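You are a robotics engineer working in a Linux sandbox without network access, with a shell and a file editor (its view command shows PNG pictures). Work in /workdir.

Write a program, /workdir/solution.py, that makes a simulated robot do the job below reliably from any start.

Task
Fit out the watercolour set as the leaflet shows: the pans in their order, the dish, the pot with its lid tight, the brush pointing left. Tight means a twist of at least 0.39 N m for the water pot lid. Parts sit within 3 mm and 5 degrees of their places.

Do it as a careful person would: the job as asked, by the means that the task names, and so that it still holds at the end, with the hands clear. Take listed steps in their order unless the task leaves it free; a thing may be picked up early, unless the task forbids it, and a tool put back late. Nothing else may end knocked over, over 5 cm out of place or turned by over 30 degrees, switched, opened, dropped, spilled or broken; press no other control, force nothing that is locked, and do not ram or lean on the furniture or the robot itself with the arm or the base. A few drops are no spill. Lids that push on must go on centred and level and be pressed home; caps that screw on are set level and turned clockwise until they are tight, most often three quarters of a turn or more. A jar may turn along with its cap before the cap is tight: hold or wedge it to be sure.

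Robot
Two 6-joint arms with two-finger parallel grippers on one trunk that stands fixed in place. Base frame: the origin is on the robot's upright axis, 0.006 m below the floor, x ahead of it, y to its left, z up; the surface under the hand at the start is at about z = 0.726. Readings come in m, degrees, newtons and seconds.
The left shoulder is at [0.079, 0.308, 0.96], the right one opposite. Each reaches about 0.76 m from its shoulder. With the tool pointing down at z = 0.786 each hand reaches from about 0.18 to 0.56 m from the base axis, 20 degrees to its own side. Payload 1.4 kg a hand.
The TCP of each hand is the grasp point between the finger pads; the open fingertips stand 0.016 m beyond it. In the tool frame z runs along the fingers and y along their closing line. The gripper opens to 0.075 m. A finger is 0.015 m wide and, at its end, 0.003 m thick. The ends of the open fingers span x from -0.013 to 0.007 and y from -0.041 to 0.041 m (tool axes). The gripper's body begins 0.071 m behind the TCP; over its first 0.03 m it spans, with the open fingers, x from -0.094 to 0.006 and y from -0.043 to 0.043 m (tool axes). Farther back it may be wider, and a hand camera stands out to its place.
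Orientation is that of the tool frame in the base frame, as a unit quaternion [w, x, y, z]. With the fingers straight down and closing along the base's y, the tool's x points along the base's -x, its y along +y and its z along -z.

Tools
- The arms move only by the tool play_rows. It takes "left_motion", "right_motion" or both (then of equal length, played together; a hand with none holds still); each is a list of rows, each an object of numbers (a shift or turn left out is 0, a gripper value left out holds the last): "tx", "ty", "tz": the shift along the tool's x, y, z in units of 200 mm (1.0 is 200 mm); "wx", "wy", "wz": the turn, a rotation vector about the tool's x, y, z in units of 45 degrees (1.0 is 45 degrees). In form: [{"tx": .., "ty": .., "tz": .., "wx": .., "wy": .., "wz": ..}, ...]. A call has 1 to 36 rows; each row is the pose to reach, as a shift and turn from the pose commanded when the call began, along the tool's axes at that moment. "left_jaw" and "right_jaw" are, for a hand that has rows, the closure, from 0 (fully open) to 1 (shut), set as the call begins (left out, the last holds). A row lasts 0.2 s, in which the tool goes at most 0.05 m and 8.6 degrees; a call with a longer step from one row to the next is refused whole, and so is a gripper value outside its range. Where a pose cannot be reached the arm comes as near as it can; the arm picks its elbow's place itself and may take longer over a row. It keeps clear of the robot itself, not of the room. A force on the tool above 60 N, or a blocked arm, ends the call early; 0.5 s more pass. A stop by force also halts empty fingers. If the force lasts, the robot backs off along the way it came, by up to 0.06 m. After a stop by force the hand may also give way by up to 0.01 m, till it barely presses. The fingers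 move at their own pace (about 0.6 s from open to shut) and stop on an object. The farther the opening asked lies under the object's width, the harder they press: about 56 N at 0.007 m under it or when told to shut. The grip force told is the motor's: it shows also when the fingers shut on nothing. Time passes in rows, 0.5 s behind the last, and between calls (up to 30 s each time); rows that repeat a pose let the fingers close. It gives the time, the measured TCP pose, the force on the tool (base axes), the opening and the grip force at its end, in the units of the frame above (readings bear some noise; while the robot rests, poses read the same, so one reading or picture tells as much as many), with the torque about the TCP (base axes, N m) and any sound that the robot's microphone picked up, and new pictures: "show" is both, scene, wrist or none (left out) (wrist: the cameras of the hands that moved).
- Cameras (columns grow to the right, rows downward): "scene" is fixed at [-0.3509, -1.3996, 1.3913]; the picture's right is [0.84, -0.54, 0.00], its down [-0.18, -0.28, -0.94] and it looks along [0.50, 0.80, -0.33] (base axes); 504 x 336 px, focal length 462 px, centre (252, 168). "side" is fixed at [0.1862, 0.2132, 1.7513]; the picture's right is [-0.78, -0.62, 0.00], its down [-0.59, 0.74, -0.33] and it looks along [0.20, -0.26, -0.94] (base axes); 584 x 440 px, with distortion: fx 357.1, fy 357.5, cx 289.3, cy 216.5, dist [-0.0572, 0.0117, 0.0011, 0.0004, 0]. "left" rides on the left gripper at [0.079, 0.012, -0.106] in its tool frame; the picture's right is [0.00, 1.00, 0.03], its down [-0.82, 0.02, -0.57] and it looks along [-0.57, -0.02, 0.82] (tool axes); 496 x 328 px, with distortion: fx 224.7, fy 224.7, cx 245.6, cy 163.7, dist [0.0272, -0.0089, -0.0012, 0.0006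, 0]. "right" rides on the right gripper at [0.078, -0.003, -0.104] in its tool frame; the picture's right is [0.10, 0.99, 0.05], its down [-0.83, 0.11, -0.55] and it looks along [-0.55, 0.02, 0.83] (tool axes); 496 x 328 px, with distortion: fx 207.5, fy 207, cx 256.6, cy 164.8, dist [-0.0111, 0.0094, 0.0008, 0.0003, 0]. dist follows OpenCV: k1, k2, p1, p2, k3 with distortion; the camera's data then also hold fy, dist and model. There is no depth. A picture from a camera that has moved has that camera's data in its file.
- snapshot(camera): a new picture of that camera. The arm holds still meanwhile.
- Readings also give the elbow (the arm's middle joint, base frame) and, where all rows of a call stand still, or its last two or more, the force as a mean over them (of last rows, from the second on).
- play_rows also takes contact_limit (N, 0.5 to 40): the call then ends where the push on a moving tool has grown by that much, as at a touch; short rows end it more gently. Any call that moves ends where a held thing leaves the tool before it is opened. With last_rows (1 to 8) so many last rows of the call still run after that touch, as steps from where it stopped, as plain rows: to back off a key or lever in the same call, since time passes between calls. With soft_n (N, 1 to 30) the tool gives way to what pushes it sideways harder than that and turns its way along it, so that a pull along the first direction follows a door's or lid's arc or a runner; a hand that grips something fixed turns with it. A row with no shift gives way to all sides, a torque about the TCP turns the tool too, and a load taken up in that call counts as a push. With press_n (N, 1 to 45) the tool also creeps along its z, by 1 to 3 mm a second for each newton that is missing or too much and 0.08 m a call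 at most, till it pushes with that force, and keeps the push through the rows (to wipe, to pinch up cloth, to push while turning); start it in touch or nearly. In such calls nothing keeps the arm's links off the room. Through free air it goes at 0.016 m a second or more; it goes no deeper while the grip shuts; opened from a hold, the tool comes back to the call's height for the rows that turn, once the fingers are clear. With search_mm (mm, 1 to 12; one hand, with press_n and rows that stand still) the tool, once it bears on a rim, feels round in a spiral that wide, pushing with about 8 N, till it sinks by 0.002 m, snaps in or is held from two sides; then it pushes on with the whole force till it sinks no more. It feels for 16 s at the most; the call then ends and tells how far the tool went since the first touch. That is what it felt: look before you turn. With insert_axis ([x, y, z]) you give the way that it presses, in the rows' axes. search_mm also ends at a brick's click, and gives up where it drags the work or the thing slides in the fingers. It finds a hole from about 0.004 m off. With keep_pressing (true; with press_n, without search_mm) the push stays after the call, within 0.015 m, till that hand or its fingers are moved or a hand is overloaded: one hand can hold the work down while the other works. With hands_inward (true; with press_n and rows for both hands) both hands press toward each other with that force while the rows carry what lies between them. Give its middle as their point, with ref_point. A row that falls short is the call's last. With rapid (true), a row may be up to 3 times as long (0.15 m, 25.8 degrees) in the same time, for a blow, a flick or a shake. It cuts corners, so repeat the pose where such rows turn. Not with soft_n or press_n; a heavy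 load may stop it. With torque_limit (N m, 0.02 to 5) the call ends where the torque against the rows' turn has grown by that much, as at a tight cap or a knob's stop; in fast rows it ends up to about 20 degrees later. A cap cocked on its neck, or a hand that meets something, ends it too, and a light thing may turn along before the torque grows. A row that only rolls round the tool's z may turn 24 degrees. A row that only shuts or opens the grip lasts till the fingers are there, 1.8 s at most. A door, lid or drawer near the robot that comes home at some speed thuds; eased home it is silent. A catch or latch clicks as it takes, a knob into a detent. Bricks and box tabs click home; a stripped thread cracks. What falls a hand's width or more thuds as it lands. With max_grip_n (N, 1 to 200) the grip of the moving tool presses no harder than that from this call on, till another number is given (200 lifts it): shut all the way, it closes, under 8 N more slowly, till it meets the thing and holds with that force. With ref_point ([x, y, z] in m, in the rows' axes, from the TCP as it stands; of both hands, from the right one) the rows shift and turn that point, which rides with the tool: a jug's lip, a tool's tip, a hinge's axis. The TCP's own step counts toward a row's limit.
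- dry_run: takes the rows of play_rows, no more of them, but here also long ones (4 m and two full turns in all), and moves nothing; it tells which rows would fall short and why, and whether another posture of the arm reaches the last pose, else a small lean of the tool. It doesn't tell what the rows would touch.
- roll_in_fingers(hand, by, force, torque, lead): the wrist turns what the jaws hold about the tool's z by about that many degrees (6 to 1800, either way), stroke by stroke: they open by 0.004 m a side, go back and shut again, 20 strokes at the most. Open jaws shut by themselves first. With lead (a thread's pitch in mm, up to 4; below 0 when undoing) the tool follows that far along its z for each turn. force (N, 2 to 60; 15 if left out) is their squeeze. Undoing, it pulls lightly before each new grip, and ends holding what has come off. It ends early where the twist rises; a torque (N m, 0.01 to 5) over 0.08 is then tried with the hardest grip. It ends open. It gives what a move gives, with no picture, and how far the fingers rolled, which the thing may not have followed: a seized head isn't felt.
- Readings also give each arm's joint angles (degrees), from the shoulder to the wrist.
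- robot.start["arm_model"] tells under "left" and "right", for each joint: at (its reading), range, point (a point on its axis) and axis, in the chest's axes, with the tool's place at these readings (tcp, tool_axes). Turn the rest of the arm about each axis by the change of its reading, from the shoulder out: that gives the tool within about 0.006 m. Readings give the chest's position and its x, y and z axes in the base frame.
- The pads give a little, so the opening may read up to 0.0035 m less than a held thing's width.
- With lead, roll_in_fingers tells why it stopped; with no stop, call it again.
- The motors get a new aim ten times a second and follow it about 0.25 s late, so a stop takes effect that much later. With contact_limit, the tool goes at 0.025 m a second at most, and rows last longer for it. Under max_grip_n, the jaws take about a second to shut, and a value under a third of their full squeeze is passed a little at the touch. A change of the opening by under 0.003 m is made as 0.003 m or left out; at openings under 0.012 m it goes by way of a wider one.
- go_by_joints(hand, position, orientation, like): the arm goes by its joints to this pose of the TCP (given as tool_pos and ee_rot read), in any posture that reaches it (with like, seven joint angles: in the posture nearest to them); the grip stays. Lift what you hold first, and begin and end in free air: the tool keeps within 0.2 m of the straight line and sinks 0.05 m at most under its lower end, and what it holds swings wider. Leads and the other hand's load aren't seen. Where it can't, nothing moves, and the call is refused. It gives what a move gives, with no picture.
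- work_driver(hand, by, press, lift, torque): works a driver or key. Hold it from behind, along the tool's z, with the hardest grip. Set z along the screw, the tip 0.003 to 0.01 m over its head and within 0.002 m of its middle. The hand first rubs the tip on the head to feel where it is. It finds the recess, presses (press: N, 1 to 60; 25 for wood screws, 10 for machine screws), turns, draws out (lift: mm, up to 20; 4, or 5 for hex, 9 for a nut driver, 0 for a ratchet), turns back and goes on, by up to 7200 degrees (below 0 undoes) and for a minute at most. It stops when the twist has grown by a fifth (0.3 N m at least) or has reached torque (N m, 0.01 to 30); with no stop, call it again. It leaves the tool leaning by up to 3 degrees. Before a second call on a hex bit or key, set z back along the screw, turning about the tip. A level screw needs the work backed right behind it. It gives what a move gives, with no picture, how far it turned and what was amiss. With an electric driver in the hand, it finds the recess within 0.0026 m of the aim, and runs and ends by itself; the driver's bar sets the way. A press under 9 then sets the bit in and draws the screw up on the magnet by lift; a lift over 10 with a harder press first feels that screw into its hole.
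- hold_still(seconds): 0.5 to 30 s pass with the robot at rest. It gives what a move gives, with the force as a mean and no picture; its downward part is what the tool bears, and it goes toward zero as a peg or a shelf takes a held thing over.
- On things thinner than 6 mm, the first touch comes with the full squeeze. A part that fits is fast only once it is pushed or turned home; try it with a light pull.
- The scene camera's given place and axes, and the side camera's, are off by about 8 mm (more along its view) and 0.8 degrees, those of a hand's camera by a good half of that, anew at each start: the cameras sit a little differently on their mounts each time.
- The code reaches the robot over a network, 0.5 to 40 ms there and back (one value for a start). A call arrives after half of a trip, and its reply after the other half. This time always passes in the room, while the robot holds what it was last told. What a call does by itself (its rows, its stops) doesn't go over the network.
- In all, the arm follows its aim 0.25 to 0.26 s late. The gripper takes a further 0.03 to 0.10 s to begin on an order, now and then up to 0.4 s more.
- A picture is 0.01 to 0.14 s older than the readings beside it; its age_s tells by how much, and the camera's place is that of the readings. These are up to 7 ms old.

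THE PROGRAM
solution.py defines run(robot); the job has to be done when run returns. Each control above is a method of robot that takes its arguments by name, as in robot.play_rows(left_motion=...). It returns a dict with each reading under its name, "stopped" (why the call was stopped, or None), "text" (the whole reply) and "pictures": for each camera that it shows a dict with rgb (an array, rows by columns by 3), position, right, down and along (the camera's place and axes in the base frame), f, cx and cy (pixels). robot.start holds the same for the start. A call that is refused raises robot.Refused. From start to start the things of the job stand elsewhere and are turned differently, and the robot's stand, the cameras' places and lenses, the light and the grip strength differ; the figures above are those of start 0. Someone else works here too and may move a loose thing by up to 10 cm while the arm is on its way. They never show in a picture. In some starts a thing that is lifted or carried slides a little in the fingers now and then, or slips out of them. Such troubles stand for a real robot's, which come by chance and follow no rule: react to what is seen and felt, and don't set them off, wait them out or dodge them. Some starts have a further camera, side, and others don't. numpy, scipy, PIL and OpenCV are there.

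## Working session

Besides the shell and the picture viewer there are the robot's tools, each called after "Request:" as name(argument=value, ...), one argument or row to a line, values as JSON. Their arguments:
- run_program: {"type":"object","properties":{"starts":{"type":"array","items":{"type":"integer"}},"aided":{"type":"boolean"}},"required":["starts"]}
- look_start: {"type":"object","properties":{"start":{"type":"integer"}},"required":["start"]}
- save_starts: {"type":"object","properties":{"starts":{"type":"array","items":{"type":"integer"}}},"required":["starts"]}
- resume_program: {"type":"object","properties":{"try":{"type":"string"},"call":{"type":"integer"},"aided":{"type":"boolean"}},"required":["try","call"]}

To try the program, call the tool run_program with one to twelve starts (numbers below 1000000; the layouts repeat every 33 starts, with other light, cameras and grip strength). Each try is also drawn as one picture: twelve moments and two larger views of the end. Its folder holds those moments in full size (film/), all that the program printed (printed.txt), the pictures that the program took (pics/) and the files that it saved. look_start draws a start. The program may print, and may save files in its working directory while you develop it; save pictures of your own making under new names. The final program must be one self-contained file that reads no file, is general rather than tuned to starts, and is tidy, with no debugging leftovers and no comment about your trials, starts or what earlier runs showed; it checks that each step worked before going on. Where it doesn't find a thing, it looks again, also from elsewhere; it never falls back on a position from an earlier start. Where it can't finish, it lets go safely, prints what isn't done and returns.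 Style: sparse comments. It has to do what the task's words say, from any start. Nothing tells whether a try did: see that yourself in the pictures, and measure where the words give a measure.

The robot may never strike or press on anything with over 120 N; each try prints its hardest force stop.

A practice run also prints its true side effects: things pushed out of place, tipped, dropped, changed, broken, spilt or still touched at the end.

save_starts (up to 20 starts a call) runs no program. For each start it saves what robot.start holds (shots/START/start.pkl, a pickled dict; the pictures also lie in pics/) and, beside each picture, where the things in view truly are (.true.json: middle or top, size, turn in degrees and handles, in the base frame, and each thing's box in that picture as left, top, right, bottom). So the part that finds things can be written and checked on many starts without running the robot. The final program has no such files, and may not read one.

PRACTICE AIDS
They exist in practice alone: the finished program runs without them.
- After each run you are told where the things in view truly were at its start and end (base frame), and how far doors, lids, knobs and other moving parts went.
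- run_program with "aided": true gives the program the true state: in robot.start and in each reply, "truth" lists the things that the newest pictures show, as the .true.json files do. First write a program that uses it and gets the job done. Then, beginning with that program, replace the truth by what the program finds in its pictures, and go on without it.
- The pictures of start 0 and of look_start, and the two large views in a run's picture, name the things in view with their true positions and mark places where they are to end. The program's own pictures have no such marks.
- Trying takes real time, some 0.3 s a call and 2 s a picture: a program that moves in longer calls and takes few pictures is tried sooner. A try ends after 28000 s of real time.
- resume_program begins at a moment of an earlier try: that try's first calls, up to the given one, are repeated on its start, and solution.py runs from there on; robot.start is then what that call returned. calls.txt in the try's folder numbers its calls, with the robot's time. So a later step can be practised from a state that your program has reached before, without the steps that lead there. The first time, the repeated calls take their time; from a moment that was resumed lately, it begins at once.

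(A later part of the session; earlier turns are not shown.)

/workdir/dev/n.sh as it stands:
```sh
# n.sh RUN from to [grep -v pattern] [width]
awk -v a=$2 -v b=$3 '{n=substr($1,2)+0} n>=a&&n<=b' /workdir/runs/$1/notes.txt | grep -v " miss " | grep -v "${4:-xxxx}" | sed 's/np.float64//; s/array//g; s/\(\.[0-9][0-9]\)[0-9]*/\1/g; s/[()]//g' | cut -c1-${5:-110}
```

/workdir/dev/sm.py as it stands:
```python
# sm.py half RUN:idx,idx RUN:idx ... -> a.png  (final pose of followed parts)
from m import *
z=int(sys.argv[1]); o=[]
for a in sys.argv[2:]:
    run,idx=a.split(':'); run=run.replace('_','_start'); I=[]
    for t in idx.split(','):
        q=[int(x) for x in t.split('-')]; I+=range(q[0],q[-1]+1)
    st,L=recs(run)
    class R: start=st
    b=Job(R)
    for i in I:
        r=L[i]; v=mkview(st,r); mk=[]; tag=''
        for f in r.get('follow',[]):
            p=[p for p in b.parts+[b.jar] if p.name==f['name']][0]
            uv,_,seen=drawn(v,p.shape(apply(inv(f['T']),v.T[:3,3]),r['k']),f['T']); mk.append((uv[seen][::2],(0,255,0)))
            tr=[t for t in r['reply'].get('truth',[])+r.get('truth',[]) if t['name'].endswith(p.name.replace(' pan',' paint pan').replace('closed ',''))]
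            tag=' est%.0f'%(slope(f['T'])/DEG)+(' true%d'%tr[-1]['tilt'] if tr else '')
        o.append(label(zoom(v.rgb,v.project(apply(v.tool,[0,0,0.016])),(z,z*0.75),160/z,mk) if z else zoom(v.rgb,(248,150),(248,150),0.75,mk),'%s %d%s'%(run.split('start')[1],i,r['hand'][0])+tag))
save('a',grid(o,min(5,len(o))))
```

Request:
run_program(
  starts=[38,71,33,40,45,35,36,39,44,8,9,16],
  aided=true,
)

```text
start 38: the program ran to its end; ended at 1581 s after 1377 calls; force stops 0; side effects: none; picture: runs/029_start38/film.png
truly, at the start (base frame, m): walnut paint holder middle [0.466, 0.124, 0.744], turned -82.0 degrees; yellow paint pan middle [0.552, 0.53, 0.726], turned -13.0 degrees; orange paint pan middle [0.188, 0.36, 0.726], turned -161.0 degrees; red paint pan middle [0.541, 0.347, 0.734], turned -142.0 degrees; purple paint pan middle [0.304, 0.268, 0.726], turned -140.0 degrees; blue paint pan middle [0.456, 0.394, 0.734], turned 125.0 degrees; green paint pan middle [0.474, 0.313, 0.734], turned -20.0 degrees; brown paint pan middle [0.321, 0.406, 0.726], turned -169.0 degrees; black paint pan middle [0.537, 0.427, 0.734], turned -120.0 degrees; mixing dish middle [0.407, -0.073, 0.736], turned 120.0 degrees; water pot middle [0.441, -0.16, 0.751], turned -3.0 degrees; red paint brush middle [0.621, -0.05, 0.742], turned 97.0 degrees; water pot lid middle [0.534, -0.103, 0.733], turned 109.0 degrees; watercolour work board middle [0.497, 0.156, 0.73], turned -83.0 degrees; watercolour leaflet middle [0.737, 0.172, 0.85], turned -83.0 degrees
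truly, at the end (base frame, m): walnut paint holder middle [0.466, 0.129, 0.744], turned -80.0 degrees; yellow paint pan middle [0.495, 0.243, 0.749], turned -80.0 degrees; orange paint pan middle [0.5, 0.213, 0.749], turned 100.0 degrees; red paint pan middle [0.506, 0.183, 0.749], turned 100.0 degrees; purple paint pan middle [0.511, 0.152, 0.749], turned 100.0 degrees; blue paint pan middle [0.517, 0.122, 0.749], turned 100.0 degrees; green paint pan middle [0.522, 0.092, 0.749], turned -80.0 degrees; brown paint pan middle [0.528, 0.062, 0.749], turned 100.0 degrees; black paint pan middle [0.533, 0.031, 0.749], turned 100.0 degrees; mixing dish middle [0.44, 0.176, 0.751], turned 42.0 degrees; water pot middle [0.459, 0.075, 0.758], turned 100.0 degrees; red paint brush middle [0.404, 0.099, 0.761], turned -80.0 degrees; water pot lid middle [0.459, 0.075, 0.778], turned 78.0 degrees; watercolour work board middle [0.497, 0.156, 0.73], turned -83.0 degrees; small blue t-shirt middle [0.63, -0.301, 0.753], its own corners (two of the hem, then the upper outer ends) [[0.562, -0.309, 0.72], [0.618, -0.302, 0.72], [0.671, -0.391, 0.72], [0.562, -0.227, 0.724]], the middle of its top edge [0.722, -0.295, 0.72], 21% lying open
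The set is fitted out.

start 71: the program ran to its end; ended at 1812 s after 1464 calls; force stops 0; side effects: none; picture: runs/029_start71/film.png
truly, at the start (base frame, m): walnut paint holder middle [0.466, 0.124, 0.744], turned -82.0 degrees; yellow paint pan middle [0.552, 0.53, 0.726], turned -13.0 degrees; orange paint pan middle [0.188, 0.36, 0.726], turned -161.0 degrees; red paint pan middle [0.541, 0.347, 0.734], turned -142.0 degrees; purple paint pan middle [0.304, 0.268, 0.726], turned -140.0 degrees; blue paint pan middle [0.456, 0.394, 0.734], turned 125.0 degrees; green paint pan middle [0.474, 0.313, 0.734], turned -20.0 degrees; brown paint pan middle [0.321, 0.406, 0.726], turned -169.0 degrees; black paint pan middle [0.537, 0.427, 0.734], turned -120.0 degrees; mixing dish middle [0.407, -0.073, 0.736], turned 120.0 degrees; water pot middle [0.441, -0.16, 0.751], turned -3.0 degrees; red paint brush middle [0.621, -0.05, 0.742], turned 97.0 degrees; water pot lid middle [0.534, -0.103, 0.733], turned 109.0 degrees; watercolour work board middle [0.497, 0.156, 0.73], turned -83.0 degrees
truly, at the end (base frame, m): walnut paint holder middle [0.469, 0.124, 0.744], turned -83.0 degrees; yellow paint pan middle [0.504, 0.237, 0.749], turned -83.0 degrees; orange paint pan middle [0.507, 0.206, 0.749], turned 97.0 degrees; red paint pan middle [0.511, 0.176, 0.749], turned 97.0 degrees; purple paint pan middle [0.515, 0.145, 0.749], turned 97.0 degrees; blue paint pan middle [0.519, 0.115, 0.749], turned 97.0 degrees; green paint pan middle [0.523, 0.084, 0.749], turned -83.0 degrees; brown paint pan middle [0.527, 0.053, 0.749], turned 97.0 degrees; black paint pan middle [0.531, 0.023, 0.749], turned 97.0 degrees; mixing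 dish middle [0.446, 0.173, 0.751], turned 38.0 degrees; water pot middle [0.458, 0.07, 0.758], turned 0.0 degrees; red paint brush middle [0.405, 0.097, 0.761], turned -83.0 degrees; water pot lid middle [0.458, 0.07, 0.778], turned -174.0 degrees; watercolour work board middle [0.498, 0.156, 0.73], turned -83.0 degrees; small blue t-shirt middle [0.63, -0.301, 0.753], its own corners (two of the hem, then the upper outer ends) [[0.562, -0.309, 0.72], [0.618, -0.302, 0.72], [0.671, -0.391, 0.72], [0.562, -0.227, 0.724]], the middle of its top edge [0.722, -0.295, 0.72], 21% lying open
The set is fitted out.

start 33: the program ran to its end; ended at 1514 s after 1104 calls; force stops 0; side effects: none; picture: runs/029_start33/film.png
truly, at the start (base frame, m): walnut paint holder middle [0.452, -0.096, 0.752], turned -30.0 degrees; yellow paint pan middle [0.483, 0.063, 0.742], turned -14.0 degrees; orange paint pan middle [0.331, 0.147, 0.733], turned -95.0 degrees; red paint pan middle [0.659, 0.109, 0.742], turned 133.0 degrees; purple paint pan middle [0.641, 0.049, 0.742], turned 85.0 degrees; blue paint pan middle [0.552, 0.119, 0.742], turned 126.0 degrees; green paint pan middle [0.567, 0.055, 0.742], turned 85.0 degrees; brown paint pan middle [0.344, 0.085, 0.733], turned 156.0 degrees; black paint pan middle [0.559, 0.182, 0.742], turned 38.0 degrees; mixing dish middle [0.415, -0.289, 0.741], turned -68.0 degrees; water pot middle [0.386, -0.424, 0.75], turned -176.0 degrees; red paint brush middle [0.638, -0.337, 0.749], turned 85.0 degrees; water pot lid middle [0.546, -0.369, 0.741], turned 166.0 degrees; watercolour work board middle [0.561, -0.112, 0.738], turned -95.0 degrees
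truly, at the end (base frame, m): walnut paint holder middle [0.451, -0.094, 0.752], turned -29.0 degrees; yellow paint pan middle [0.382, 0.001, 0.756], turned -29.0 degrees; orange paint pan middle [0.408, -0.014, 0.756], turned -29.0 degrees; red paint pan middle [0.435, -0.029, 0.756], turned 151.0 degrees; purple paint pan middle [0.461, -0.044, 0.756], turned -29.0 degrees; blue paint pan middle [0.488, -0.059, 0.756], turned -29.0 degrees; green paint pan middle [0.514, -0.074, 0.756], turned -29.0 degrees; brown paint pan middle [0.541, -0.089, 0.756], turned -29.0 degrees; black paint pan middle [0.568, -0.104, 0.756], turned 151.0 degrees; mixing dish middle [0.398, -0.083, 0.758], turned -96.0 degrees; water pot middle [0.488, -0.133, 0.765], turned -177.0 degrees; red paint brush middle [0.434, -0.159, 0.768], turned -29.0 degrees; water pot lid middle [0.488, -0.133, 0.786], turned 96.0 degrees; small blue t-shirt middle [0.596, -0.587, 0.761], its own corners (two of the hem, then the upper outer ends) [[0.528, -0.58, 0.728], [0.584, -0.584, 0.728], [0.617, -0.682, 0.728], [0.545, -0.5, 0.732]], the middle of its top edge [0.687, -0.599, 0.728], 21% lying open
The set is fitted out.

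start 40: the program ran to its end; ended at 1526 s after 1176 calls; force stops 0; side effects: none; picture: runs/029_start40/film.png
truly, at the start (base frame, m): walnut paint holder middle [0.39, -0.005, 0.755], turned 160.0 degrees; yellow paint pan middle [0.54, 0.324, 0.745], turned 64.0 degrees; orange paint pan middle [0.399, 0.204, 0.745], turned -93.0 degrees; red paint pan middle [0.516, 0.246, 0.745], turned -81.0 degrees; purple paint pan middle [0.51, 0.16, 0.745], turned 77.0 degrees; blue paint pan middle [0.452, 0.145, 0.745], turned 157.0 degrees; green paint pan middle [0.599, 0.237, 0.745], turned 120.0 degrees; brown paint pan middle [0.589, 0.174, 0.745], turned -168.0 degrees; black paint pan middle [0.453, 0.283, 0.745], turned 34.0 degrees; mixing dish middle [0.465, -0.231, 0.746], turned -127.0 degrees; water pot middle [0.47, -0.319, 0.762], turned -146.0 degrees; red paint brush middle [0.664, -0.238, 0.753], turned -83.0 degrees; water pot lid middle [0.595, -0.255, 0.744], turned 150.0 degrees; watercolour work board middle [0.532, -0.021, 0.74], turned -83.0 degrees
truly, at the end (base frame, m): walnut paint holder middle [0.381, -0.005, 0.754], turned 158.0 degrees; yellow paint pan middle [0.466, -0.096, 0.763], turned 158.0 degrees; orange paint pan middle [0.436, -0.084, 0.762], turned -22.0 degrees; red paint pan middle [0.406, -0.071, 0.76], turned -23.0 degrees; purple paint pan middle [0.376, -0.059, 0.759], turned -22.0 degrees; blue paint pan middle [0.346, -0.046, 0.758], turned 158.0 degrees; green paint pan middle [0.316, -0.034, 0.756], turned 158.0 degrees; brown paint pan middle [0.286, -0.022, 0.755], turned 158.0 degrees; black paint pan middle [0.256, -0.009, 0.753], turned -22.0 degrees; mixing dish middle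 [0.438, -0.009, 0.764], turned -160.0 degrees; water pot middle [0.336, 0.032, 0.767], turned -170.0 degrees; red paint brush middle [0.39, 0.067, 0.773], turned 158.0 degrees; water pot lid middle [0.335, 0.032, 0.789], turned -97.0 degrees; small blue t-shirt middle [0.678, -0.482, 0.763], its own corners (two of the hem, then the upper outer ends) [[0.611, -0.491, 0.73], [0.667, -0.483, 0.73], [0.721, -0.571, 0.73], [0.61, -0.409, 0.734]], the middle of its top edge [0.77, -0.474, 0.73], 21% lying open
The set is fitted out.

start 45: the program ran to its end; ended at 1995 s after 1684 calls; force stops 0; side effects: none; picture: runs/029_start45/film.png
truly, at the start (base frame, m): walnut paint holder middle [0.437, -0.014, 0.741], turned 171.0 degrees; yellow paint pan middle [0.703, 0.397, 0.722], turned 19.0 degrees; orange paint pan middle [0.535, 0.4, 0.727], turned 153.0 degrees; red paint pan middle [0.48, 0.18, 0.73], turned -76.0 degrees; purple paint pan middle [0.556, 0.207, 0.73], turned -172.0 degrees; blue paint pan middle [0.626, 0.227, 0.73], turned 168.0 degrees; green paint pan middle [0.642, 0.302, 0.73], turned 143.0 degrees; brown paint pan middle [0.368, 0.268, 0.722], turned -98.0 degrees; black paint pan middle [0.554, 0.347, 0.73], turned -96.0 degrees; mixing dish middle [0.413, -0.137, 0.732], turned 111.0 degrees; water pot middle [0.429, -0.261, 0.747], turned 31.0 degrees; red paint brush middle [0.606, -0.189, 0.738], turned -99.0 degrees; water pot lid middle [0.511, -0.216, 0.73], turned -83.0 degrees; watercolour work board middle [0.544, 0.047, 0.726], turned -99.0 degrees; small blue t-shirt middle [0.543, -0.429, 0.749], its own corners (two of the hem, then the upper outer ends) [[0.476, -0.417, 0.717], [0.532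, -0.426, 0.716], [0.558, -0.526, 0.716], [0.499, -0.339, 0.72]], the middle of its top edge [0.634, -0.449, 0.716], 21% lying open
truly, at the end (base frame, m): walnut paint holder middle [0.438, -0.013, 0.741], turned 171.0 degrees; yellow paint pan middle [0.538, -0.079, 0.746], turned -9.0 degrees; orange paint pan middle [0.507, -0.074, 0.745], turned 171.0 degrees; red paint pan middle [0.476, -0.069, 0.745], turned -10.0 degrees; purple paint pan middle [0.445, -0.064, 0.745], turned 171.0 degrees; blue paint pan middle [0.415, -0.059, 0.745], turned 171.0 degrees; green paint pan middle [0.384, -0.054, 0.745], turned 171.0 degrees; brown paint pan middle [0.353, -0.049, 0.745], turned 171.0 degrees; black paint pan middle [0.322, -0.044, 0.745], turned 171.0 degrees; mixing dish middle [0.492, -0.005, 0.747], turned 42.0 degrees; water pot middle [0.389, 0.012, 0.755], turned -80.0 degrees; red paint brush middle [0.431, 0.056, 0.758], turned 171.0 degrees; water pot lid middle [0.389, 0.012, 0.775], turned -89.0 degrees; small blue t-shirt middle [0.543, -0.429, 0.749], its own corners (two of the hem, then the upper outer ends) [[0.476, -0.417, 0.717], [0.532, -0.426, 0.716], [0.558, -0.526, 0.716], [0.499, -0.339, 0.72]], the middle of its top edge [0.634, -0.449, 0.716], 21% lying open
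The set is fitted out.

start 35: the program ran to its end; ended at 2481 s after 1563 calls; force stops 0; side effects: none; picture: runs/029_start35/film.png
truly, at the start (base frame, m): walnut paint holder middle [0.442, -0.15, 0.754], turned 168.0 degrees; yellow paint pan middle [0.621, 0.227, 0.74], turned -167.0 degrees; orange paint pan middle [0.516, 0.247, 0.735], turned -76.0 degrees; red paint pan middle [0.567, 0.12, 0.744], turned -14.0 degrees; purple paint pan middle [0.673, 0.094, 0.744], turned 90.0 degrees; blue paint pan middle [0.693, 0.044, 0.744], turned 134.0 degrees; green paint pan middle [0.528, 0.074, 0.744], turned 161.0 degrees; brown paint pan middle [0.626, 0.121, 0.744], turned 159.0 degrees; black paint pan middle [0.583, 0.048, 0.744], turned 170.0 degrees; mixing dish middle [0.389, -0.326, 0.742], turned 179.0 degrees; water pot middle [0.409, -0.401, 0.761], turned -54.0 degrees; red paint brush middle [0.628, -0.366, 0.752], turned 78.0 degrees; water pot lid middle [0.52, -0.362, 0.743], turned -36.0 degrees; watercolour work board middle [0.577, -0.124, 0.74], turned -102.0 degrees
truly, at the end (base frame, m): walnut paint holder middle [0.444, -0.15, 0.754], turned 166.0 degrees; yellow paint pan middle [0.539, -0.225, 0.766], turned 166.0 degrees; orange paint pan middle [0.508, -0.218, 0.764], turned -14.0 degrees; red paint pan middle [0.477, -0.21, 0.762], turned -14.0 degrees; purple paint pan middle [0.447, -0.202, 0.76], turned -14.0 degrees; blue paint pan middle [0.416, -0.195, 0.758], turned 166.0 degrees; green paint pan middle [0.386, -0.187, 0.756], turned 166.0 degrees; brown paint pan middle [0.355, -0.18, 0.754], turned 166.0 degrees; black paint pan middle [0.324, -0.173, 0.752], turned 166.0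 degrees; mixing dish middle [0.499, -0.146, 0.765], turned 24.0 degrees; water pot middle [0.396, -0.121, 0.766], turned -158.0 degrees; red paint brush middle [0.379, 0.13, 0.734], turned 68.0 degrees; water pot lid middle [0.395, -0.12, 0.786], turned -27.0 degrees; small blue t-shirt middle [0.554, -0.6, 0.763], its own corners (two of the hem, then the upper outer ends) [[0.487, -0.585, 0.73], [0.542, -0.596, 0.73], [0.563, -0.698, 0.73], [0.514, -0.508, 0.734]], the middle of its top edge [0.643, -0.624, 0.73], 21% lying open
Not done: brush

start 36: the program ran to its end; ended at 1626 s after 1250 calls; force stops 0; side effects: none; picture: runs/029_start36/film.png
truly, at the start (base frame, m): walnut paint holder middle [0.447, -0.086, 0.745], turned -180.0 degrees; yellow paint pan middle [0.632, 0.231, 0.735], turned 78.0 degrees; orange paint pan middle [0.502, 0.294, 0.726], turned 90.0 degrees; red paint pan middle [0.716, 0.198, 0.735], turned 64.0 degrees; purple paint pan middle [0.672, 0.065, 0.735], turned -131.0 degrees; blue paint pan middle [0.579, 0.158, 0.735], turned 107.0 degrees; green paint pan middle [0.514, 0.097, 0.735], turned 118.0 degrees; brown paint pan middle [0.508, 0.166, 0.735], turned -122.0 degrees; black paint pan middle [0.589, 0.106, 0.735], turned -137.0 degrees; mixing dish middle [0.404, -0.247, 0.736], turned 113.0 degrees; water pot middle [0.398, -0.365, 0.751], turned -120.0 degrees; red paint brush middle [0.594, -0.312, 0.743], turned -104.0 degrees; water pot lid middle [0.511, -0.32, 0.734], turned 129.0 degrees; watercolour work board middle [0.551, -0.075, 0.731], turned -104.0 degrees; small blue t-shirt middle [0.513, -0.55, 0.754], its own corners (two of the hem, then the upper outer ends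) [[0.447, -0.533, 0.721], [0.502, -0.546, 0.721], [0.519, -0.648, 0.721], [0.476, -0.456, 0.725]], the middle of its top edge [0.601, -0.577, 0.721], 21% lying open; watercolour leaflet middle [0.775, -0.177, 0.851], turned -105.0 degrees
truly, at the end (base frame, m): walnut paint holder middle [0.452, -0.085, 0.745], turned 180.0 degrees; yellow paint pan middle [0.56, -0.135, 0.75], turned 0.0 degrees; orange paint pan middle [0.529, -0.134, 0.75], turned 0.0 degrees; red paint pan middle [0.498, -0.134, 0.75], turned 0.0 degrees; purple paint pan middle [0.467, -0.134, 0.75], turned 180.0 degrees; blue paint pan middle [0.436, -0.134, 0.75], turned 180.0 degrees; green paint pan middle [0.405, -0.134, 0.75], turned 180.0 degrees; brown paint pan middle [0.374, -0.133, 0.75], turned 180.0 degrees; black paint pan middle [0.344, -0.133, 0.75], turned 180.0 degrees; mixing dish middle [0.503, -0.068, 0.751], turned 40.0 degrees; water pot middle [0.4, -0.067, 0.759], turned 102.0 degrees; red paint brush middle [0.435, -0.019, 0.762], turned 180.0 degrees; water pot lid middle [0.4, -0.067, 0.779], turned -18.0 degrees; small blue t-shirt middle [0.513, -0.55, 0.754], its own corners (two of the hem, then the upper outer ends) [[0.447, -0.533, 0.721], [0.502, -0.546, 0.721], [0.519, -0.648, 0.721], [0.476, -0.456, 0.725]], the middle of its top edge [0.601, -0.577, 0.721], 21% lying open
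The set is fitted out.

start 39: the program ran to its end; ended at 1889 s after 1650 calls; force stops 0; side effects: none; picture: runs/029_start39/film.png
truly, at the start (base frame, m): walnut paint holder middle [0.497, -0.059, 0.756], turned -168.0 degrees; yellow paint pan middle [0.425, 0.139, 0.745], turned 144.0 degrees; orange paint pan middle [0.398, 0.232, 0.745], turned -43.0 degrees; red paint pan middle [0.612, 0.104, 0.745], turned -28.0 degrees; purple paint pan middle [0.519, 0.11, 0.745], turned -90.0 degrees; blue paint pan middle [0.57, 0.159, 0.745], turned -43.0 degrees; green paint pan middle [0.531, 0.253, 0.745], turned -34.0 degrees; brown paint pan middle [0.561, 0.209, 0.745], turned -67.0 degrees; black paint pan middle [0.466, 0.067, 0.745], turned 154.0 degrees; mixing dish middle [0.467, -0.313, 0.744], turned -101.0 degrees; water pot middle [0.567, -0.408, 0.763], turned -12.0 degrees; red paint brush middle [0.714, -0.291, 0.754], turned 101.0 degrees; water pot lid middle [0.649, -0.318, 0.744], turned -94.0 degrees; watercolour work board middle [0.567, -0.081, 0.741], turned -79.0 degrees
truly, at the end (base frame, m): walnut paint holder middle [0.498, -0.062, 0.756], turned -166.0 degrees; yellow paint pan middle [0.622, -0.084, 0.761], turned -166.0 degrees; orange paint pan middle [0.59, -0.092, 0.761], turned 15.0 degrees; red paint pan middle [0.559, -0.1, 0.761], turned 14.0 degrees; purple paint pan middle [0.526, -0.108, 0.761], turned -166.0 degrees; blue paint pan middle [0.494, -0.116, 0.761], turned -166.0 degrees; green paint pan middle [0.463, -0.124, 0.761], turned -166.0 degrees; brown paint pan middle [0.431, -0.132, 0.761], turned -166.0 degrees; black paint pan middle [0.398, -0.141, 0.761], turned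 14.0 degrees; mixing dish middle [0.546, -0.031, 0.763], turned 31.0 degrees; water pot middle [0.44, -0.058, 0.771], turned 140.0 degrees; red paint brush middle [0.461, 0.002, 0.773], turned -166.0 degrees; water pot lid middle [0.44, -0.058, 0.792], turned -99.0 degrees
The set is fitted out.

start 44: the program ran to its end; ended at 1580 s after 1236 calls; force stops 0; side effects: none; picture: runs/029_start44/film.png
truly, at the start (base frame, m): walnut paint holder middle [0.524, 0.096, 0.74], turned -97.0 degrees; yellow paint pan middle [0.486, 0.362, 0.729], turned -56.0 degrees; orange paint pan middle [0.622, 0.272, 0.729], turned -48.0 degrees; red paint pan middle [0.471, 0.407, 0.729], turned 136.0 degrees; purple paint pan middle [0.372, 0.258, 0.721], turned -148.0 degrees; blue paint pan middle [0.614, 0.387, 0.729], turned 159.0 degrees; green paint pan middle [0.519, 0.326, 0.729], turned -75.0 degrees; brown paint pan middle [0.41, 0.358, 0.729], turned 171.0 degrees; black paint pan middle [0.558, 0.432, 0.729], turned -22.0 degrees; mixing dish middle [0.441, -0.075, 0.731], turned -33.0 degrees; water pot middle [0.426, -0.187, 0.746], turned 63.0 degrees; red paint brush middle [0.642, -0.105, 0.738], turned 91.0 degrees; water pot lid middle [0.561, -0.155, 0.729], turned -146.0 degrees; watercolour work board middle [0.538, 0.119, 0.725], turned -89.0 degrees
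truly, at the end (base frame, m): walnut paint holder middle [0.536, 0.1, 0.74], turned -96.0 degrees; yellow paint pan middle [0.598, 0.204, 0.745], turned -96.0 degrees; orange paint pan middle [0.595, 0.173, 0.745], turned -96.0 degrees; red paint pan middle [0.591, 0.141, 0.745], turned 84.0 degrees; purple paint pan middle [0.588, 0.11, 0.745], turned -96.0 degrees; blue paint pan middle [0.584, 0.079, 0.745], turned 84.0 degrees; green paint pan middle [0.58, 0.047, 0.745], turned -96.0 degrees; brown paint pan middle [0.577, 0.016, 0.745], turned 84.0 degrees; black paint pan middle [0.573, -0.016, 0.745], turned -96.0 degrees; mixing dish middle [0.524, 0.154, 0.746], turned 28.0 degrees; water pot middle [0.513, 0.048, 0.754], turned -159.0 degrees; red paint brush middle [0.466, 0.089, 0.757], turned -96.0 degrees; water pot lid middle [0.513, 0.048, 0.775], turned 28.0 degrees; small blue t-shirt middle [0.622, -0.35, 0.748], its own corners (two of the hem, then the upper outer ends) [[0.554, -0.35, 0.715], [0.61, -0.349, 0.715], [0.653, -0.443, 0.715], [0.562, -0.269, 0.719]], the middle of its top edge [0.714, -0.354, 0.715], 21% lying open
The set is fitted out.

start 8: the program ran to its end; ended at 4071 s after 2662 calls; force stops 0; side effects: none; picture: runs/029_start8/film.png
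truly, at the start (base frame, m): walnut paint holder middle [0.404, -0.146, 0.753], turned 178.0 degrees; yellow paint pan middle [0.421, 0.217, 0.743], turned 13.0 degrees; orange paint pan middle [0.385, 0.166, 0.743], turned -84.0 degrees; red paint pan middle [0.491, 0.237, 0.743], turned -61.0 degrees; purple paint pan middle [0.487, 0.151, 0.743], turned 79.0 degrees; blue paint pan middle [0.566, 0.104, 0.743], turned 68.0 degrees; green paint pan middle [0.375, 0.065, 0.743], turned 57.0 degrees; brown paint pan middle [0.469, 0.103, 0.743], turned 59.0 degrees; black paint pan middle [0.57, 0.17, 0.743], turned 73.0 degrees; mixing dish middle [0.385, -0.308, 0.744], turned -127.0 degrees; water pot middle [0.35, -0.38, 0.76], turned -59.0 degrees; red paint brush middle [0.583, -0.322, 0.751], turned -91.0 degrees; water pot lid middle [0.457, -0.344, 0.742], turned 60.0 degrees; watercolour work board middle [0.483, -0.086, 0.738], turned -91.0 degrees; watercolour leaflet middle [0.737, -0.161, 0.854], turned -93.0 degrees
truly, at the end (base frame, m): walnut paint holder middle [0.406, -0.144, 0.753], turned 179.0 degrees; yellow paint pan middle [0.52, -0.198, 0.759], turned 179.0 degrees; orange paint pan middle [0.487, -0.198, 0.759], turned 179.0 degrees; red paint pan middle [0.454, -0.197, 0.759], turned 179.0 degrees; purple paint pan middle [0.421, -0.197, 0.759], turned 179.0 degrees; blue paint pan middle [0.388, -0.196, 0.759], turned -1.0 degrees; green paint pan middle [0.355, -0.196, 0.759], turned -1.0 degrees; brown paint pan middle [0.323, -0.195, 0.759], turned 179.0 degrees; black paint pan middle [0.289, -0.194, 0.759], turned 179.0 degrees; mixing dish middle [0.462, -0.128, 0.76], turned 173.0 degrees; water pot middle [0.351,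 -0.125, 0.768], turned 3.0 degrees; red paint brush middle [0.382, -0.039, 0.741], turned -179.0 degrees; water pot lid middle [0.351, -0.125, 0.79], turned -20.0 degrees; small blue t-shirt middle [0.541, -0.56, 0.761], its own corners (two of the hem, then the upper outer ends) [[0.473, -0.555, 0.728], [0.529, -0.559, 0.728], [0.565, -0.656, 0.727], [0.488, -0.475, 0.732]], the middle of its top edge [0.633, -0.571, 0.728], 21% lying open
Stopped early: the holder wasn't found again
Not done: brush

start 9: the program ran to its end; ended at 2664 s after 2135 calls; force stops 0; side effects: none; picture: runs/029_start9/film.png
truly, at the start (base frame, m): walnut paint holder middle [0.51, -0.08, 0.754], turned 71.0 degrees; yellow paint pan middle [0.621, 0.319, 0.735], turned -138.0 degrees; orange paint pan middle [0.502, 0.348, 0.735], turned -12.0 degrees; red paint pan middle [0.598, 0.189, 0.744], turned -31.0 degrees; purple paint pan middle [0.389, 0.171, 0.735], turned -109.0 degrees; blue paint pan middle [0.574, 0.139, 0.744], turned -109.0 degrees; green paint pan middle [0.664, 0.211, 0.744], turned 82.0 degrees; brown paint pan middle [0.328, 0.226, 0.735], turned 88.0 degrees; black paint pan middle [0.65, 0.133, 0.744], turned -94.0 degrees; mixing dish middle [0.4, -0.227, 0.746], turned 115.0 degrees; water pot middle [0.387, -0.387, 0.752], turned -86.0 degrees; red paint brush middle [0.589, -0.284, 0.752], turned 77.0 degrees; water pot lid middle [0.468, -0.298, 0.743], turned -77.0 degrees; watercolour work board middle [0.543, -0.041, 0.74], turned -103.0 degrees
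truly, at the end (base frame, m): walnut paint holder middle [0.512, -0.074, 0.754], turned 72.0 degrees; yellow paint pan middle [0.429, -0.164, 0.759], turned 72.0 degrees; orange paint pan middle [0.439, -0.134, 0.759], turned 72.0 degrees; red paint pan middle [0.449, -0.104, 0.759], turned -108.0 degrees; purple paint pan middle [0.459, -0.074, 0.759], turned -108.0 degrees; blue paint pan middle [0.469, -0.043, 0.759], turned -108.0 degrees; green paint pan middle [0.479, -0.013, 0.759], turned 72.0 degrees; brown paint pan middle [0.489, 0.017, 0.759], turned 72.0 degrees; black paint pan middle [0.499, 0.047, 0.759], turned 72.0 degrees; mixing dish middle [0.511, -0.129, 0.761], turned 83.0 degrees; water pot middle [0.545, -0.028, 0.769], turned 111.0 degrees; red paint brush middle [0.582, -0.077, 0.771], turned 72.0 degrees; water pot lid middle [0.545, -0.028, 0.79], turned -24.0 degrees; small blue t-shirt middle [0.509, -0.516, 0.763], its own corners (two of the hem, then the upper outer ends) [[0.443, -0.5, 0.73], [0.497, -0.513, 0.729], [0.516, -0.614, 0.729], [0.471, -0.423, 0.734]], the middle of its top edge [0.597, -0.543, 0.73], 21% lying open
The set is fitted out.

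start 16: the program ran to its end; ended at 3464 s after 2984 calls; force stops 0; side effects: none; picture: runs/029_start16/film.png
truly, at the start (base frame, m): walnut paint holder middle [0.405, 0.043, 0.751], turned -18.0 degrees; yellow paint pan middle [0.565, 0.318, 0.741], turned -163.0 degrees; orange paint pan middle [0.321, 0.412, 0.733], turned 104.0 degrees; red paint pan middle [0.383, 0.282, 0.741], turned 4.0 degrees; purple paint pan middle [0.293, 0.237, 0.733], turned 147.0 degrees; blue paint pan middle [0.495, 0.361, 0.741], turned 23.0 degrees; green paint pan middle [0.447, 0.228, 0.741], turned 36.0 degrees; brown paint pan middle [0.475, 0.302, 0.741], turned -166.0 degrees; black paint pan middle [0.523, 0.262, 0.741], turned -36.0 degrees; mixing dish middle [0.492, -0.13, 0.743], turned -168.0 degrees; water pot middle [0.343, -0.262, 0.749], turned -36.0 degrees; red paint brush middle [0.639, -0.129, 0.749], turned -81.0 degrees; water pot lid middle [0.581, -0.171, 0.74], turned 173.0 degrees; watercolour work board middle [0.509, 0.07, 0.737], turned -81.0 degrees; watercolour leaflet middle [0.747, 0.048, 0.853], turned -80.0 degrees
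truly, at the end (base frame, m): walnut paint holder middle [0.404, 0.043, 0.751], turned -18.0 degrees; yellow paint pan middle [0.317, 0.122, 0.756], turned 162.0 degrees; orange paint pan middle [0.346, 0.113, 0.756], turned -18.0 degrees; red paint pan middle [0.375, 0.103, 0.756], turned -18.0 degrees; purple paint pan middle [0.404, 0.093, 0.756], turned 162.0 degrees; blue paint pan middle [0.433, 0.083, 0.756], turned -18.0 degrees; green paint pan middle [0.462, 0.074, 0.756], turned -18.0 degrees; brown paint pan middle [0.491, 0.064, 0.756], turned 162.0 degrees; black paint pan middle [0.52, 0.055, 0.756], turned -19.0 degrees; mixing dish middle [0.351, 0.043, 0.758], turned 175.0 degrees; water pot middle [0.446, 0.011, 0.765], turned -110.0 degrees; red paint brush middle [0.401, -0.025, 0.768], turned -18.0 degrees; water pot lid middle [0.446, 0.011, 0.785], turned 77.0 degrees; small blue t-shirt middle [0.659, -0.382, 0.76], its own corners (two of the hem, then the upper outer ends) [[0.592, -0.392, 0.728], [0.647, -0.383, 0.727], [0.703, -0.47, 0.727], [0.589, -0.31, 0.732]], the middle of its top edge [0.751, -0.372, 0.728], 21% lying open
The set is fitted out.
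```

```bash
cd /workdir/dev; cat > tr2.sh <<'E'
r=$1; shift; for s in "$@"; do echo -n "== $s "; grep -E "TROUBLE|DROP|Traceback" ../runs/${r}_start$s/notes.txt | sed 's/TROUBLE //; s/ isn.t where it was/ UNSEEN/; s/the //; s/ to its place//; s/ to bring//; s/fallen /f./; s/ pan//; s/stopped in row.*held/held/' | grep -v "test drop" | cut -c1-44 | tr '\n' ';' | cut -c1-900; echo; done
E
sh tr2.sh 029 35 8 38 71 33 40 45 36 39 44 9 16 | grep .
```

```text
== 35 #261 holder UNSEEN;#266 holder UNSEEN;#297 brush doesn't go in;#308 holder UNSEEN;#317 holder UNSEEN;#323 holder UNSEEN;#337 holder UNSEEN;#355 holder UNSEEN;
== 8 #40 yellow UNSEEN;#76 orange doesn't go in;#137 DROP green 57.3 0.05;#162 DROP black 67.4 0.035;#188 DROP pot 66.9 0.05;#245 pot has left its seat;#251 DROP closed pot 66.8 0.035;#329 right hand: held thing left the tool; t;#357 f.closed pot is out of reach;#373 f.closed pot is out of reach;#384 f.closed pot is out of reach;#500 there is no room to put brush down;#506 holder wasn't found again;#512 holder wasn't found again;#518 holder wasn't found again;#524 holder wasn't found again;#530 holder wasn't found again;#536 holder wasn't found again;#542 holder wasn't found again;#548 holder wasn't found again;
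== 38 #191 helping hand missed the pot;
== 71 #151 pot doesn't go in;#189 lid doesn't go in;
== 33 #83 blue UNSEEN;
== 40 #60 yellow doesn't go in;
== 45 #59 orange UNSEEN;#101 blue doesn't go in;#261 holder UNSEEN;#266 holder UNSEEN;
== 36 
== 39 #232 brush UNSEEN;
== 44 #207 holder UNSEEN;#212 holder UNSEEN;
== 9 #105 DROP green 67.5 0.05;#147 DROP black 67.5 0.05;#175 DROP pot 67.2 0.02;#294 DROP closed pot 78.4 0.02;#339 not found: closed pot;#383 closed pot UNSEEN;
== 16 #87 DROP green 57.4 0.05;#109 green doesn't go in;#136 DROP black 67.8 0.05;#178 DROP pot 67.2 0.05;#435 DROP closed pot 79.2 0.035;#451 left hand: it fell short;
```

```bash
cd /workdir/dev; sh n.sh 029_start35 254 310 "stage\|sink\|reach\|^#... brush\|assign" 105 | head -70; python3 sm.py 0 029_35:261,266,267,285,308 029_8:486,499,500,501,502
```

```text
#254 holder 0.57 0.47 114 [ 0.37 -0.49 -0.1 0.29 -0.13 -0.11]
#254 AT [ 1.01 -0.09 -5.31 0.61 -0.3 0.32] F [-1.3, -0.4, 5.9]
#254 DONE True
#255 holder 0.76 0.59 249 [-0.24 0.21 0.15 -0.4 -0.29 0.19]
#255 HOME brush 4.18 -4.96 0.00 [6.43 0.68 0.51]
#255 plan brush 0.20 0.10 0.10 0.10 left pitch 10 width 11.1 False
#258 gap 10.5 11.1
#259 entry [0. 0. 0.] 0 [0.]
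#260 UNSEEN brush
#260 holder 0.58 0.40 208 [-1.8 -0.2 0.22 0.42 0.08 0.09]
#261 UNSEEN brush
#261 holder 0.56 0.50 153 [-1.88 -0.13 -2.42 1.58 1.87 0.28]
#261 TROUBLE the holder isn't where it was
#264 entry [0. 0. 0.] 0 [0.]
#265 holder 0.56 0.37 201 [ 0.36 1.64 0.45 -0.16 -0.78 1.02]
#266 holder 0.56 0.50 157 [-1.45 0.1 -2.6 1.33 2.58 -0.53]
#266 TROUBLE the holder isn't where it was
#269 plan brush 0.31 0.17 0.13 0.10 left pitch 0 width 11.1 False
#276 gap 10.5 11.1
#277 entry [0. 0. 0.] 0 [0.]
#278 holder 0.61 0.50 206 [-1.7 2.48 0.84 -0.61 -0.32 0.05]
#279 holder 0.63 0.53 169 [-1.2 -9.17 -5.53 -0.04 2.16 -0.17]
#279 AT [ 1.46 -7.2 5.66 0.18 2.06 -0.02] F [1.3, -0.4, 1.9]
#280 holder 0.70 0.59 190 [-1.09 0.77 -1.02 -0.17 0.59 -0.18]
#280 AT [-1.77 2.23 5.75 0.27 0.72 0.05] F [-2.7, 2.9, 6.5]
#281 holder 0.69 0.60 200 [2.31 8.43 0.58 0.47 0.84 0.06]
#281 AT [ 0.16 10.35 4.18 0.98 1.01 -0.21] F [-6.7, 5.7, 5.9]
#282 holder 0.69 0.57 184 [ 2.72 1.44 -0.52 -2.13 -0.37 0.29]
#282 AT [ 1.78 0.56 5.81 -2.1 -0.89 -0.74] F [-7.9, 5.2, 2.7]
#283 holder 0.58 0.47 162 [-0.57 0.29 10.24 4.53 -3.76 -0.03]
#283 AT [ 0.98 1.01 -12.84 5.77 -2.84 0.46] F [-7.7, 5.6, 2.8]
#283 TRY brush [0. 0. 0.] off [ 0.16 -0.45 -15.66]
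#284 holder 0.62 0.57 170 [ -3.36 -9.37 -10.81 -2.1 1.52 0.1 ]
#284 AT [-2.8 -9.21 5.65 -2.53 1.04 0.02] F [-4.3, 4.4, 2.5]
#284 DONE False
#285 holder 0.65 0.61 196 [-0.21 -6.76 -0.54 4.25 0.46 0.14]
#286 holder 0.68 0.57 171 [ 1.7 1.19 5.73 -0.36 -2.69 -0.2 ]
#286 AT [ 0.55 1.55 -3.16 0.23 -2.62 -0.4 ] F [-7.5, 7.8, 0.4]
#287 holder 0.67 0.56 173 [-2.54 0.09 -0.42 0.24 -0.06 0.18]
#287 AT [-2.62 -1.24 1.51 0.07 -0.03 -0.19] F [-7.2, 7.4, 1.3]
#288 holder 0.68 0.58 173 [-0.27 -0.03 1.43 0.56 -0.36 0.05]
#288 AT [-0.14 -0.45 1.44 0.57 -0.38 -0.11] F [-7.4, 7.0, 1.2]
#289 holder 0.71 0.59 179 [ 1.21 -0.91 -10.87 -4.03 4.02 -0.68]
#289 AT [ 3.37 1.08 17.68 -4.97 2.95 0.38] F [3.8, -3.7, 1.0]
#290 holder 0.69 0.59 181 [-0.37 -0.28 1.75 -0.33 0.04 0.36]
#290 AT [-1.26 -0.79 4.12 -0.46 0.72 -1.68] F [-0.8, 0.3, 1.7]
#290 TRY brush [0. 0. 0.] off [-1.09 -1.46 -0.22]
#291 holder 0.71 0.61 188 [-2.12 -1.72 -1.06 0.19 -0.32 -0.12]
#291 AT [-0.97 -2.33 2.32 0.55 -0.66 -0.02] F [-5.8, 7.1, 7.7]
#291 DONE False
#292 holder 0.64 0.57 200 [ 0.74 6.4 3.65 -3.62 -1.37 -0.21]
#293 holder 0.61 0.55 183 [ -0.25 -6.56 -10.62 -1.28 2.31 0.18]
#293 AT [ 2.35 -8.64 15.07 -1.9 1.38 1.14] F [-6.9, 5.0, 1.1]
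#294 holder 0.68 0.57 189 [-3.25 -1.73 1.43 0.99 1.04 -0.55]
#294 AT [-3.13 0.21 5.44 1.82 1.21 0.83] F [-6.2, 6.3, 5.0]
#295 holder 0.64 0.54 173 [ 1.63 0.78 -0.41 0.83 -0.71 0.23]
#295 AT [ 0.09 -0. 5.07 0.7 -0.24 -0. ] F [-6.1, 5.3, 3.8]
#295 TRY brush [0. 0. 0.] off [ 0.02 -0.2 1.17]
#295 DONE False
#296 holder 0.70 0.64 209 [-0.8 -7.26 -5.29 1.74 1.45 0.13]
#297 TROUBLE the brush doesn't go in
#302 plan brush 1.5 0.76 0.73 0.10 left pitch 0 width 11.1 False
#305 gap 10.1 11.1
#306 entry [0. 0. 0.] 0 [0.]
#307 holder 0.60 0.55 192 [-2. 2.67 3.81 1.09 -1.14 -0.2 ]
#308 holder 0.55 0.53 160 [-0.84 -9.41 -9.83 -2.36 1.94 0.04]
#308 TROUBLE the holder isn't where it was
```

View /workdir/dev/a.png

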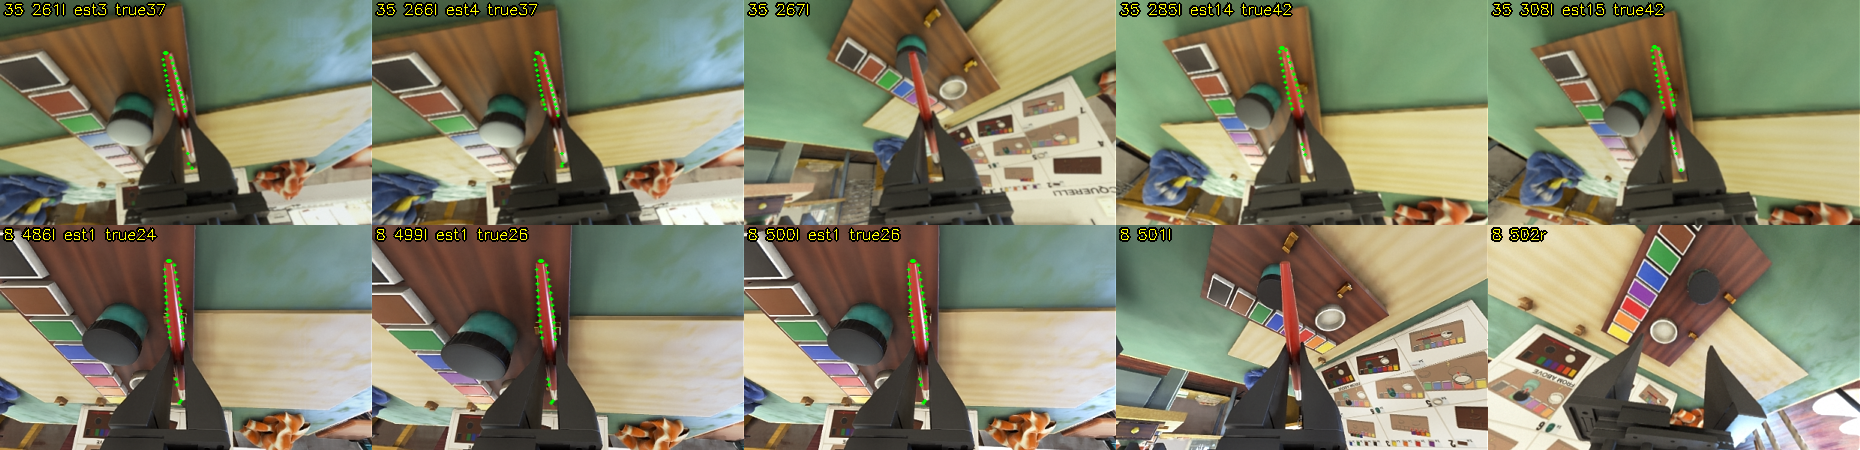

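```bash
cd /workdir/dev; cat hf.py | cut -c1-220; sed -n '/^def fit_pose/,/^def blank/p' src/30_edges.py; sed -n '/^class Fit/,/^def /p' src/30_edges.py;  sh n.sh 029_start8 474 500 "stage\|sink\|reach\|^#... brush\|assign" 95 | head -50
```

```text
from m import *
import m
def state(run,i):
    st,L=state.c.setdefault(run,None) or state.c.__setitem__(run,recs(run)) or state.c[run]
    class R: start=st
    b=Job(R); r=L[i]; v=mkview(st,r); f=next(x['follow'][0] for x in L[i::-1] if 'follow' in x); b.k=next(x['k'] for x in L if 'k' in x); b.board=f['board']
    b.holder=next(x[3] for x in r['fits'] if norm(x[3][:3,3]-f['holder'][:3,3])<0.03)
    txt=open(rundir(run)+'/notes.txt').read()
    for j,p in enumerate(b.pans): p.rim=pocket_middle(j)
    for p in b.parts:
        if any(int(g[0])<i and float(g[1])<1.7 for g in re.findall(r'#(\d+) HOME %s ([\d.]+)'%p.name,txt)): p.home=p.seat(b.k); p.T=b.holder@p.home
    if r['reply'][r['hand']+'_finger_force']>8: blank_gripper(v,v.tool,v.gap+6*MM)
    for f in r.get('follow',[])[:1]:
        p=[p for p in b.parts+[b.jar] if p.name==f['name']][0]
        if p.home is None and r['reply'][r['hand']+'_finger_force']>8: p.T=f['T']
    return b,v
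state.c={}
CASES=[('026_start10',i) for i in (99,138,142,150,184,189,199,216,258,326)]+[('026_start16',150)]
if __name__=='__main__':
    o=[]; m.note=lambda *a: print(*['%.2f'%x if isinstance(x,float) else np.round(x,1) if isinstance(x,np.ndarray) else x for x in a])
    for run,i in CASES:
        b,v=state(run,i); H0=b.holder
        try: b.follow_holder(v)
        except Trouble: pass
        mk=[]
        for H,c in ((H0,(255,0,0)),(b.holder,(0,255,0))):
            uv,_,s=drawn(v,b.holder_edges(apply(inv(H),v.T[:3,3])),H); mk.append((uv[s],c))
        o.append(label(zoom(v.rgb,(248,125),(248,125),0.8,mk[:1+(b.holder is not H0)]),i))
    save('a',grid(o,5))
def fit_pose(view, shape, T, sigma, search=0.0, turns=(0,), reaches=(3, 2, 1.5), plane=np.eye(4)):
    """Fit shape(eye), an edge model, to the picture; sigma tells how far its pose may lie from T, in T's axes."""
    starts = likely_starts(view, shape, T, search, turns, plane) if search else [T]
    return closest(pull_onto_edges(view, shape, start, T, sigma, reaches) for start in starts)
class Fit:
    """support is the share of the samples that lie on edges; least is that share in the worst direction."""

    def __init__(self, T, support=0.0, least=0.0, count=0, closeness=0.0, data=None):
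        self.T, self.support, self.least, self.count, self.closeness, self.data = T, support, least, count, closeness, data


def likely_starts(view, shape, T, search, turns, plane):
#474 UNSEEN brush
#476 UNSEEN brush
#477 UNSEEN brush
#477 gap 10.8 11.5
#478 entry [0. 0. 0.] 0 [0.]
#479 holder 0.82 0.73 198 [-0.52 -1.17 0.62 -0.52 -0.28 -0.2 ]
#480 holder 0.70 0.61 124 [-1.59 -0.34 -1.48 -0.31 -0.01 -0.12]
#480 AT [-3.99 -3.43 2.87 -0.5 -0.12 -0.24] F [0.9, -2.0, 0.2]
#481 holder 0.77 0.68 134 [ 0.62 0.8 0.04 -0.63 -0.17 0.1 ]
#481 AT [-2.44 -2.85 1.98 -0.55 -0.07 -0.28] F [-0.1, -1.4, 1.2]
#482 holder 0.70 0.57 125 [ 1.21 1.12 -0.69 -0.67 0.2 0.21]
#482 AT [-2. -1.16 2.79 -0.53 0.11 -0.56] F [-5.4, 5.7, 1.0]
#483 holder 0.78 0.68 133 [-0.31 -0.28 -0.41 0.89 -0.04 -0.24]
#483 AT [-1.94 -3.78 2.46 0.64 0.09 0.24] F [2.6, -2.7, 7.9]
#484 holder 0.75 0.65 131 [-0.37 -0.14 0.25 0.05 0.04 0.02]
#484 AT [-3.56 -2.37 1.35 0.44 0.01 -0.1 ] F [-0.2, 0.2, 3.2]
#484 TRY brush [0. 0. 0.] off [-3.56 -2.51 -2.66]
#485 holder 0.81 0.73 135 [-1.8 -0.63 -1.66 0.18 0.11 -0.08]
#485 AT [-4. -0.09 -3.15 1.04 -0. -0.41] F [-2.4, 4.3, 11.6]
#485 DONE False
#486 holder 0.75 0.68 167 [-0.36 0.41 0.06 0.01 -0.05 -0.23]
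#487 holder 0.68 0.58 120 [-1.05 -0.11 -1.42 -0.97 0.12 -0.17]
#487 AT [-4.05 -2.9 2.74 -1.16 0.07 0.07] F [-5.1, 7.7, 0.7]
#488 holder 0.74 0.62 126 [ 1.9 1.25 -0.48 0.2 -0.14 0.51]
#488 AT [-2.48 -1.84 1.81 0.07 0.02 -0.53] F [0.1, -0.8, 2.0]
#489 holder 0.69 0.60 99 [-1.54 -1.09 5.04 4.44 0.12 0.31]
#489 AT [-3.8 -5.78 -9.01 4.22 -0.21 -0.21] F [-4.1, 4.7, 3.0]
#490 holder 0.79 0.72 177 [ 0.01 -0.54 -5.08 -3.55 -0. -0.54]
#490 AT [-2.26 -1.79 11.55 -3.39 0.11 0.67] F [0.0, 1.3, 3.6]
#491 holder 0.75 0.64 132 [ 1.25 1.63 0.22 -1.23 -0.04 0.26]
#491 AT [-1.75 -1.62 1.2 -1.29 -0.11 -0.23] F [1.6, -2.0, 0.3]
#491 TRY brush [0. 0. 0.] off [-1.78 -1.46 -2.75]
#492 holder 0.82 0.72 138 [ 0.28 0.42 -2.05 0.49 0.17 0.09]
#492 AT [-2.43 -0.22 -3.2 1.18 0.02 -0.26] F [-5.1, 5.1, 10.1]
#492 DONE False
#493 holder 0.79 0.70 185 [ 1.21 0.4 -0.68 -0.04 -0.02 0.34]
#494 holder 0.73 0.63 135 [-1.67 -0.58 -1.63 -1.28 0.34 -0.7 ]
#494 AT [-3.64 -2.63 3.87 -1.27 0.51 0.58] F [0.4, -0.7, 1.9]
#495 holder 0.74 0.62 130 [ 0.08 1.37 -0.09 -0.21 -0.31 0.77]
#495 AT [-3.66 -0.93 1.74 -0.23 -0.19 -0.63] F [-2.8, 2.9, 1.5]
#496 holder 0.79 0.68 139 [ 1.22 -0.09 0.3 0.53 0.13 -0.11]
#496 AT [-2.67 -0.88 -0.15 1.02 0.06 -0.01] F [-5.8, 5.4, 1.2]
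#497 holder 0.77 0.69 136 [-0.58 -0.73 0.29 0.2 -0.06 -0.12]
#497 AT [-3.5 -2.65 1.21 0.3 -0.21 -0.03] F [0.2, -0.4, 2.3]
#498 holder 0.73 0.67 127 [-0.93 -1.09 -0.57 0.35 0.26 -0.54]
#498 AT [-2.29 -5.08 2.13 -0.27 0.08 0.7 ] F [-2.4, 3.6, 4.3]
#498 TRY brush [0. 0. 0.] off [-2.27 -4.7 -1.91]
#499 holder 0.81 0.73 134 [-1.28 0.68 -0.97 -0.15 -0.18 0.48]
#499 AT [-4.45 -0.04 -3.42 0.66 0.09 -0.57] F [4.0, -2.2, 12.0]
#499 DONE False
```

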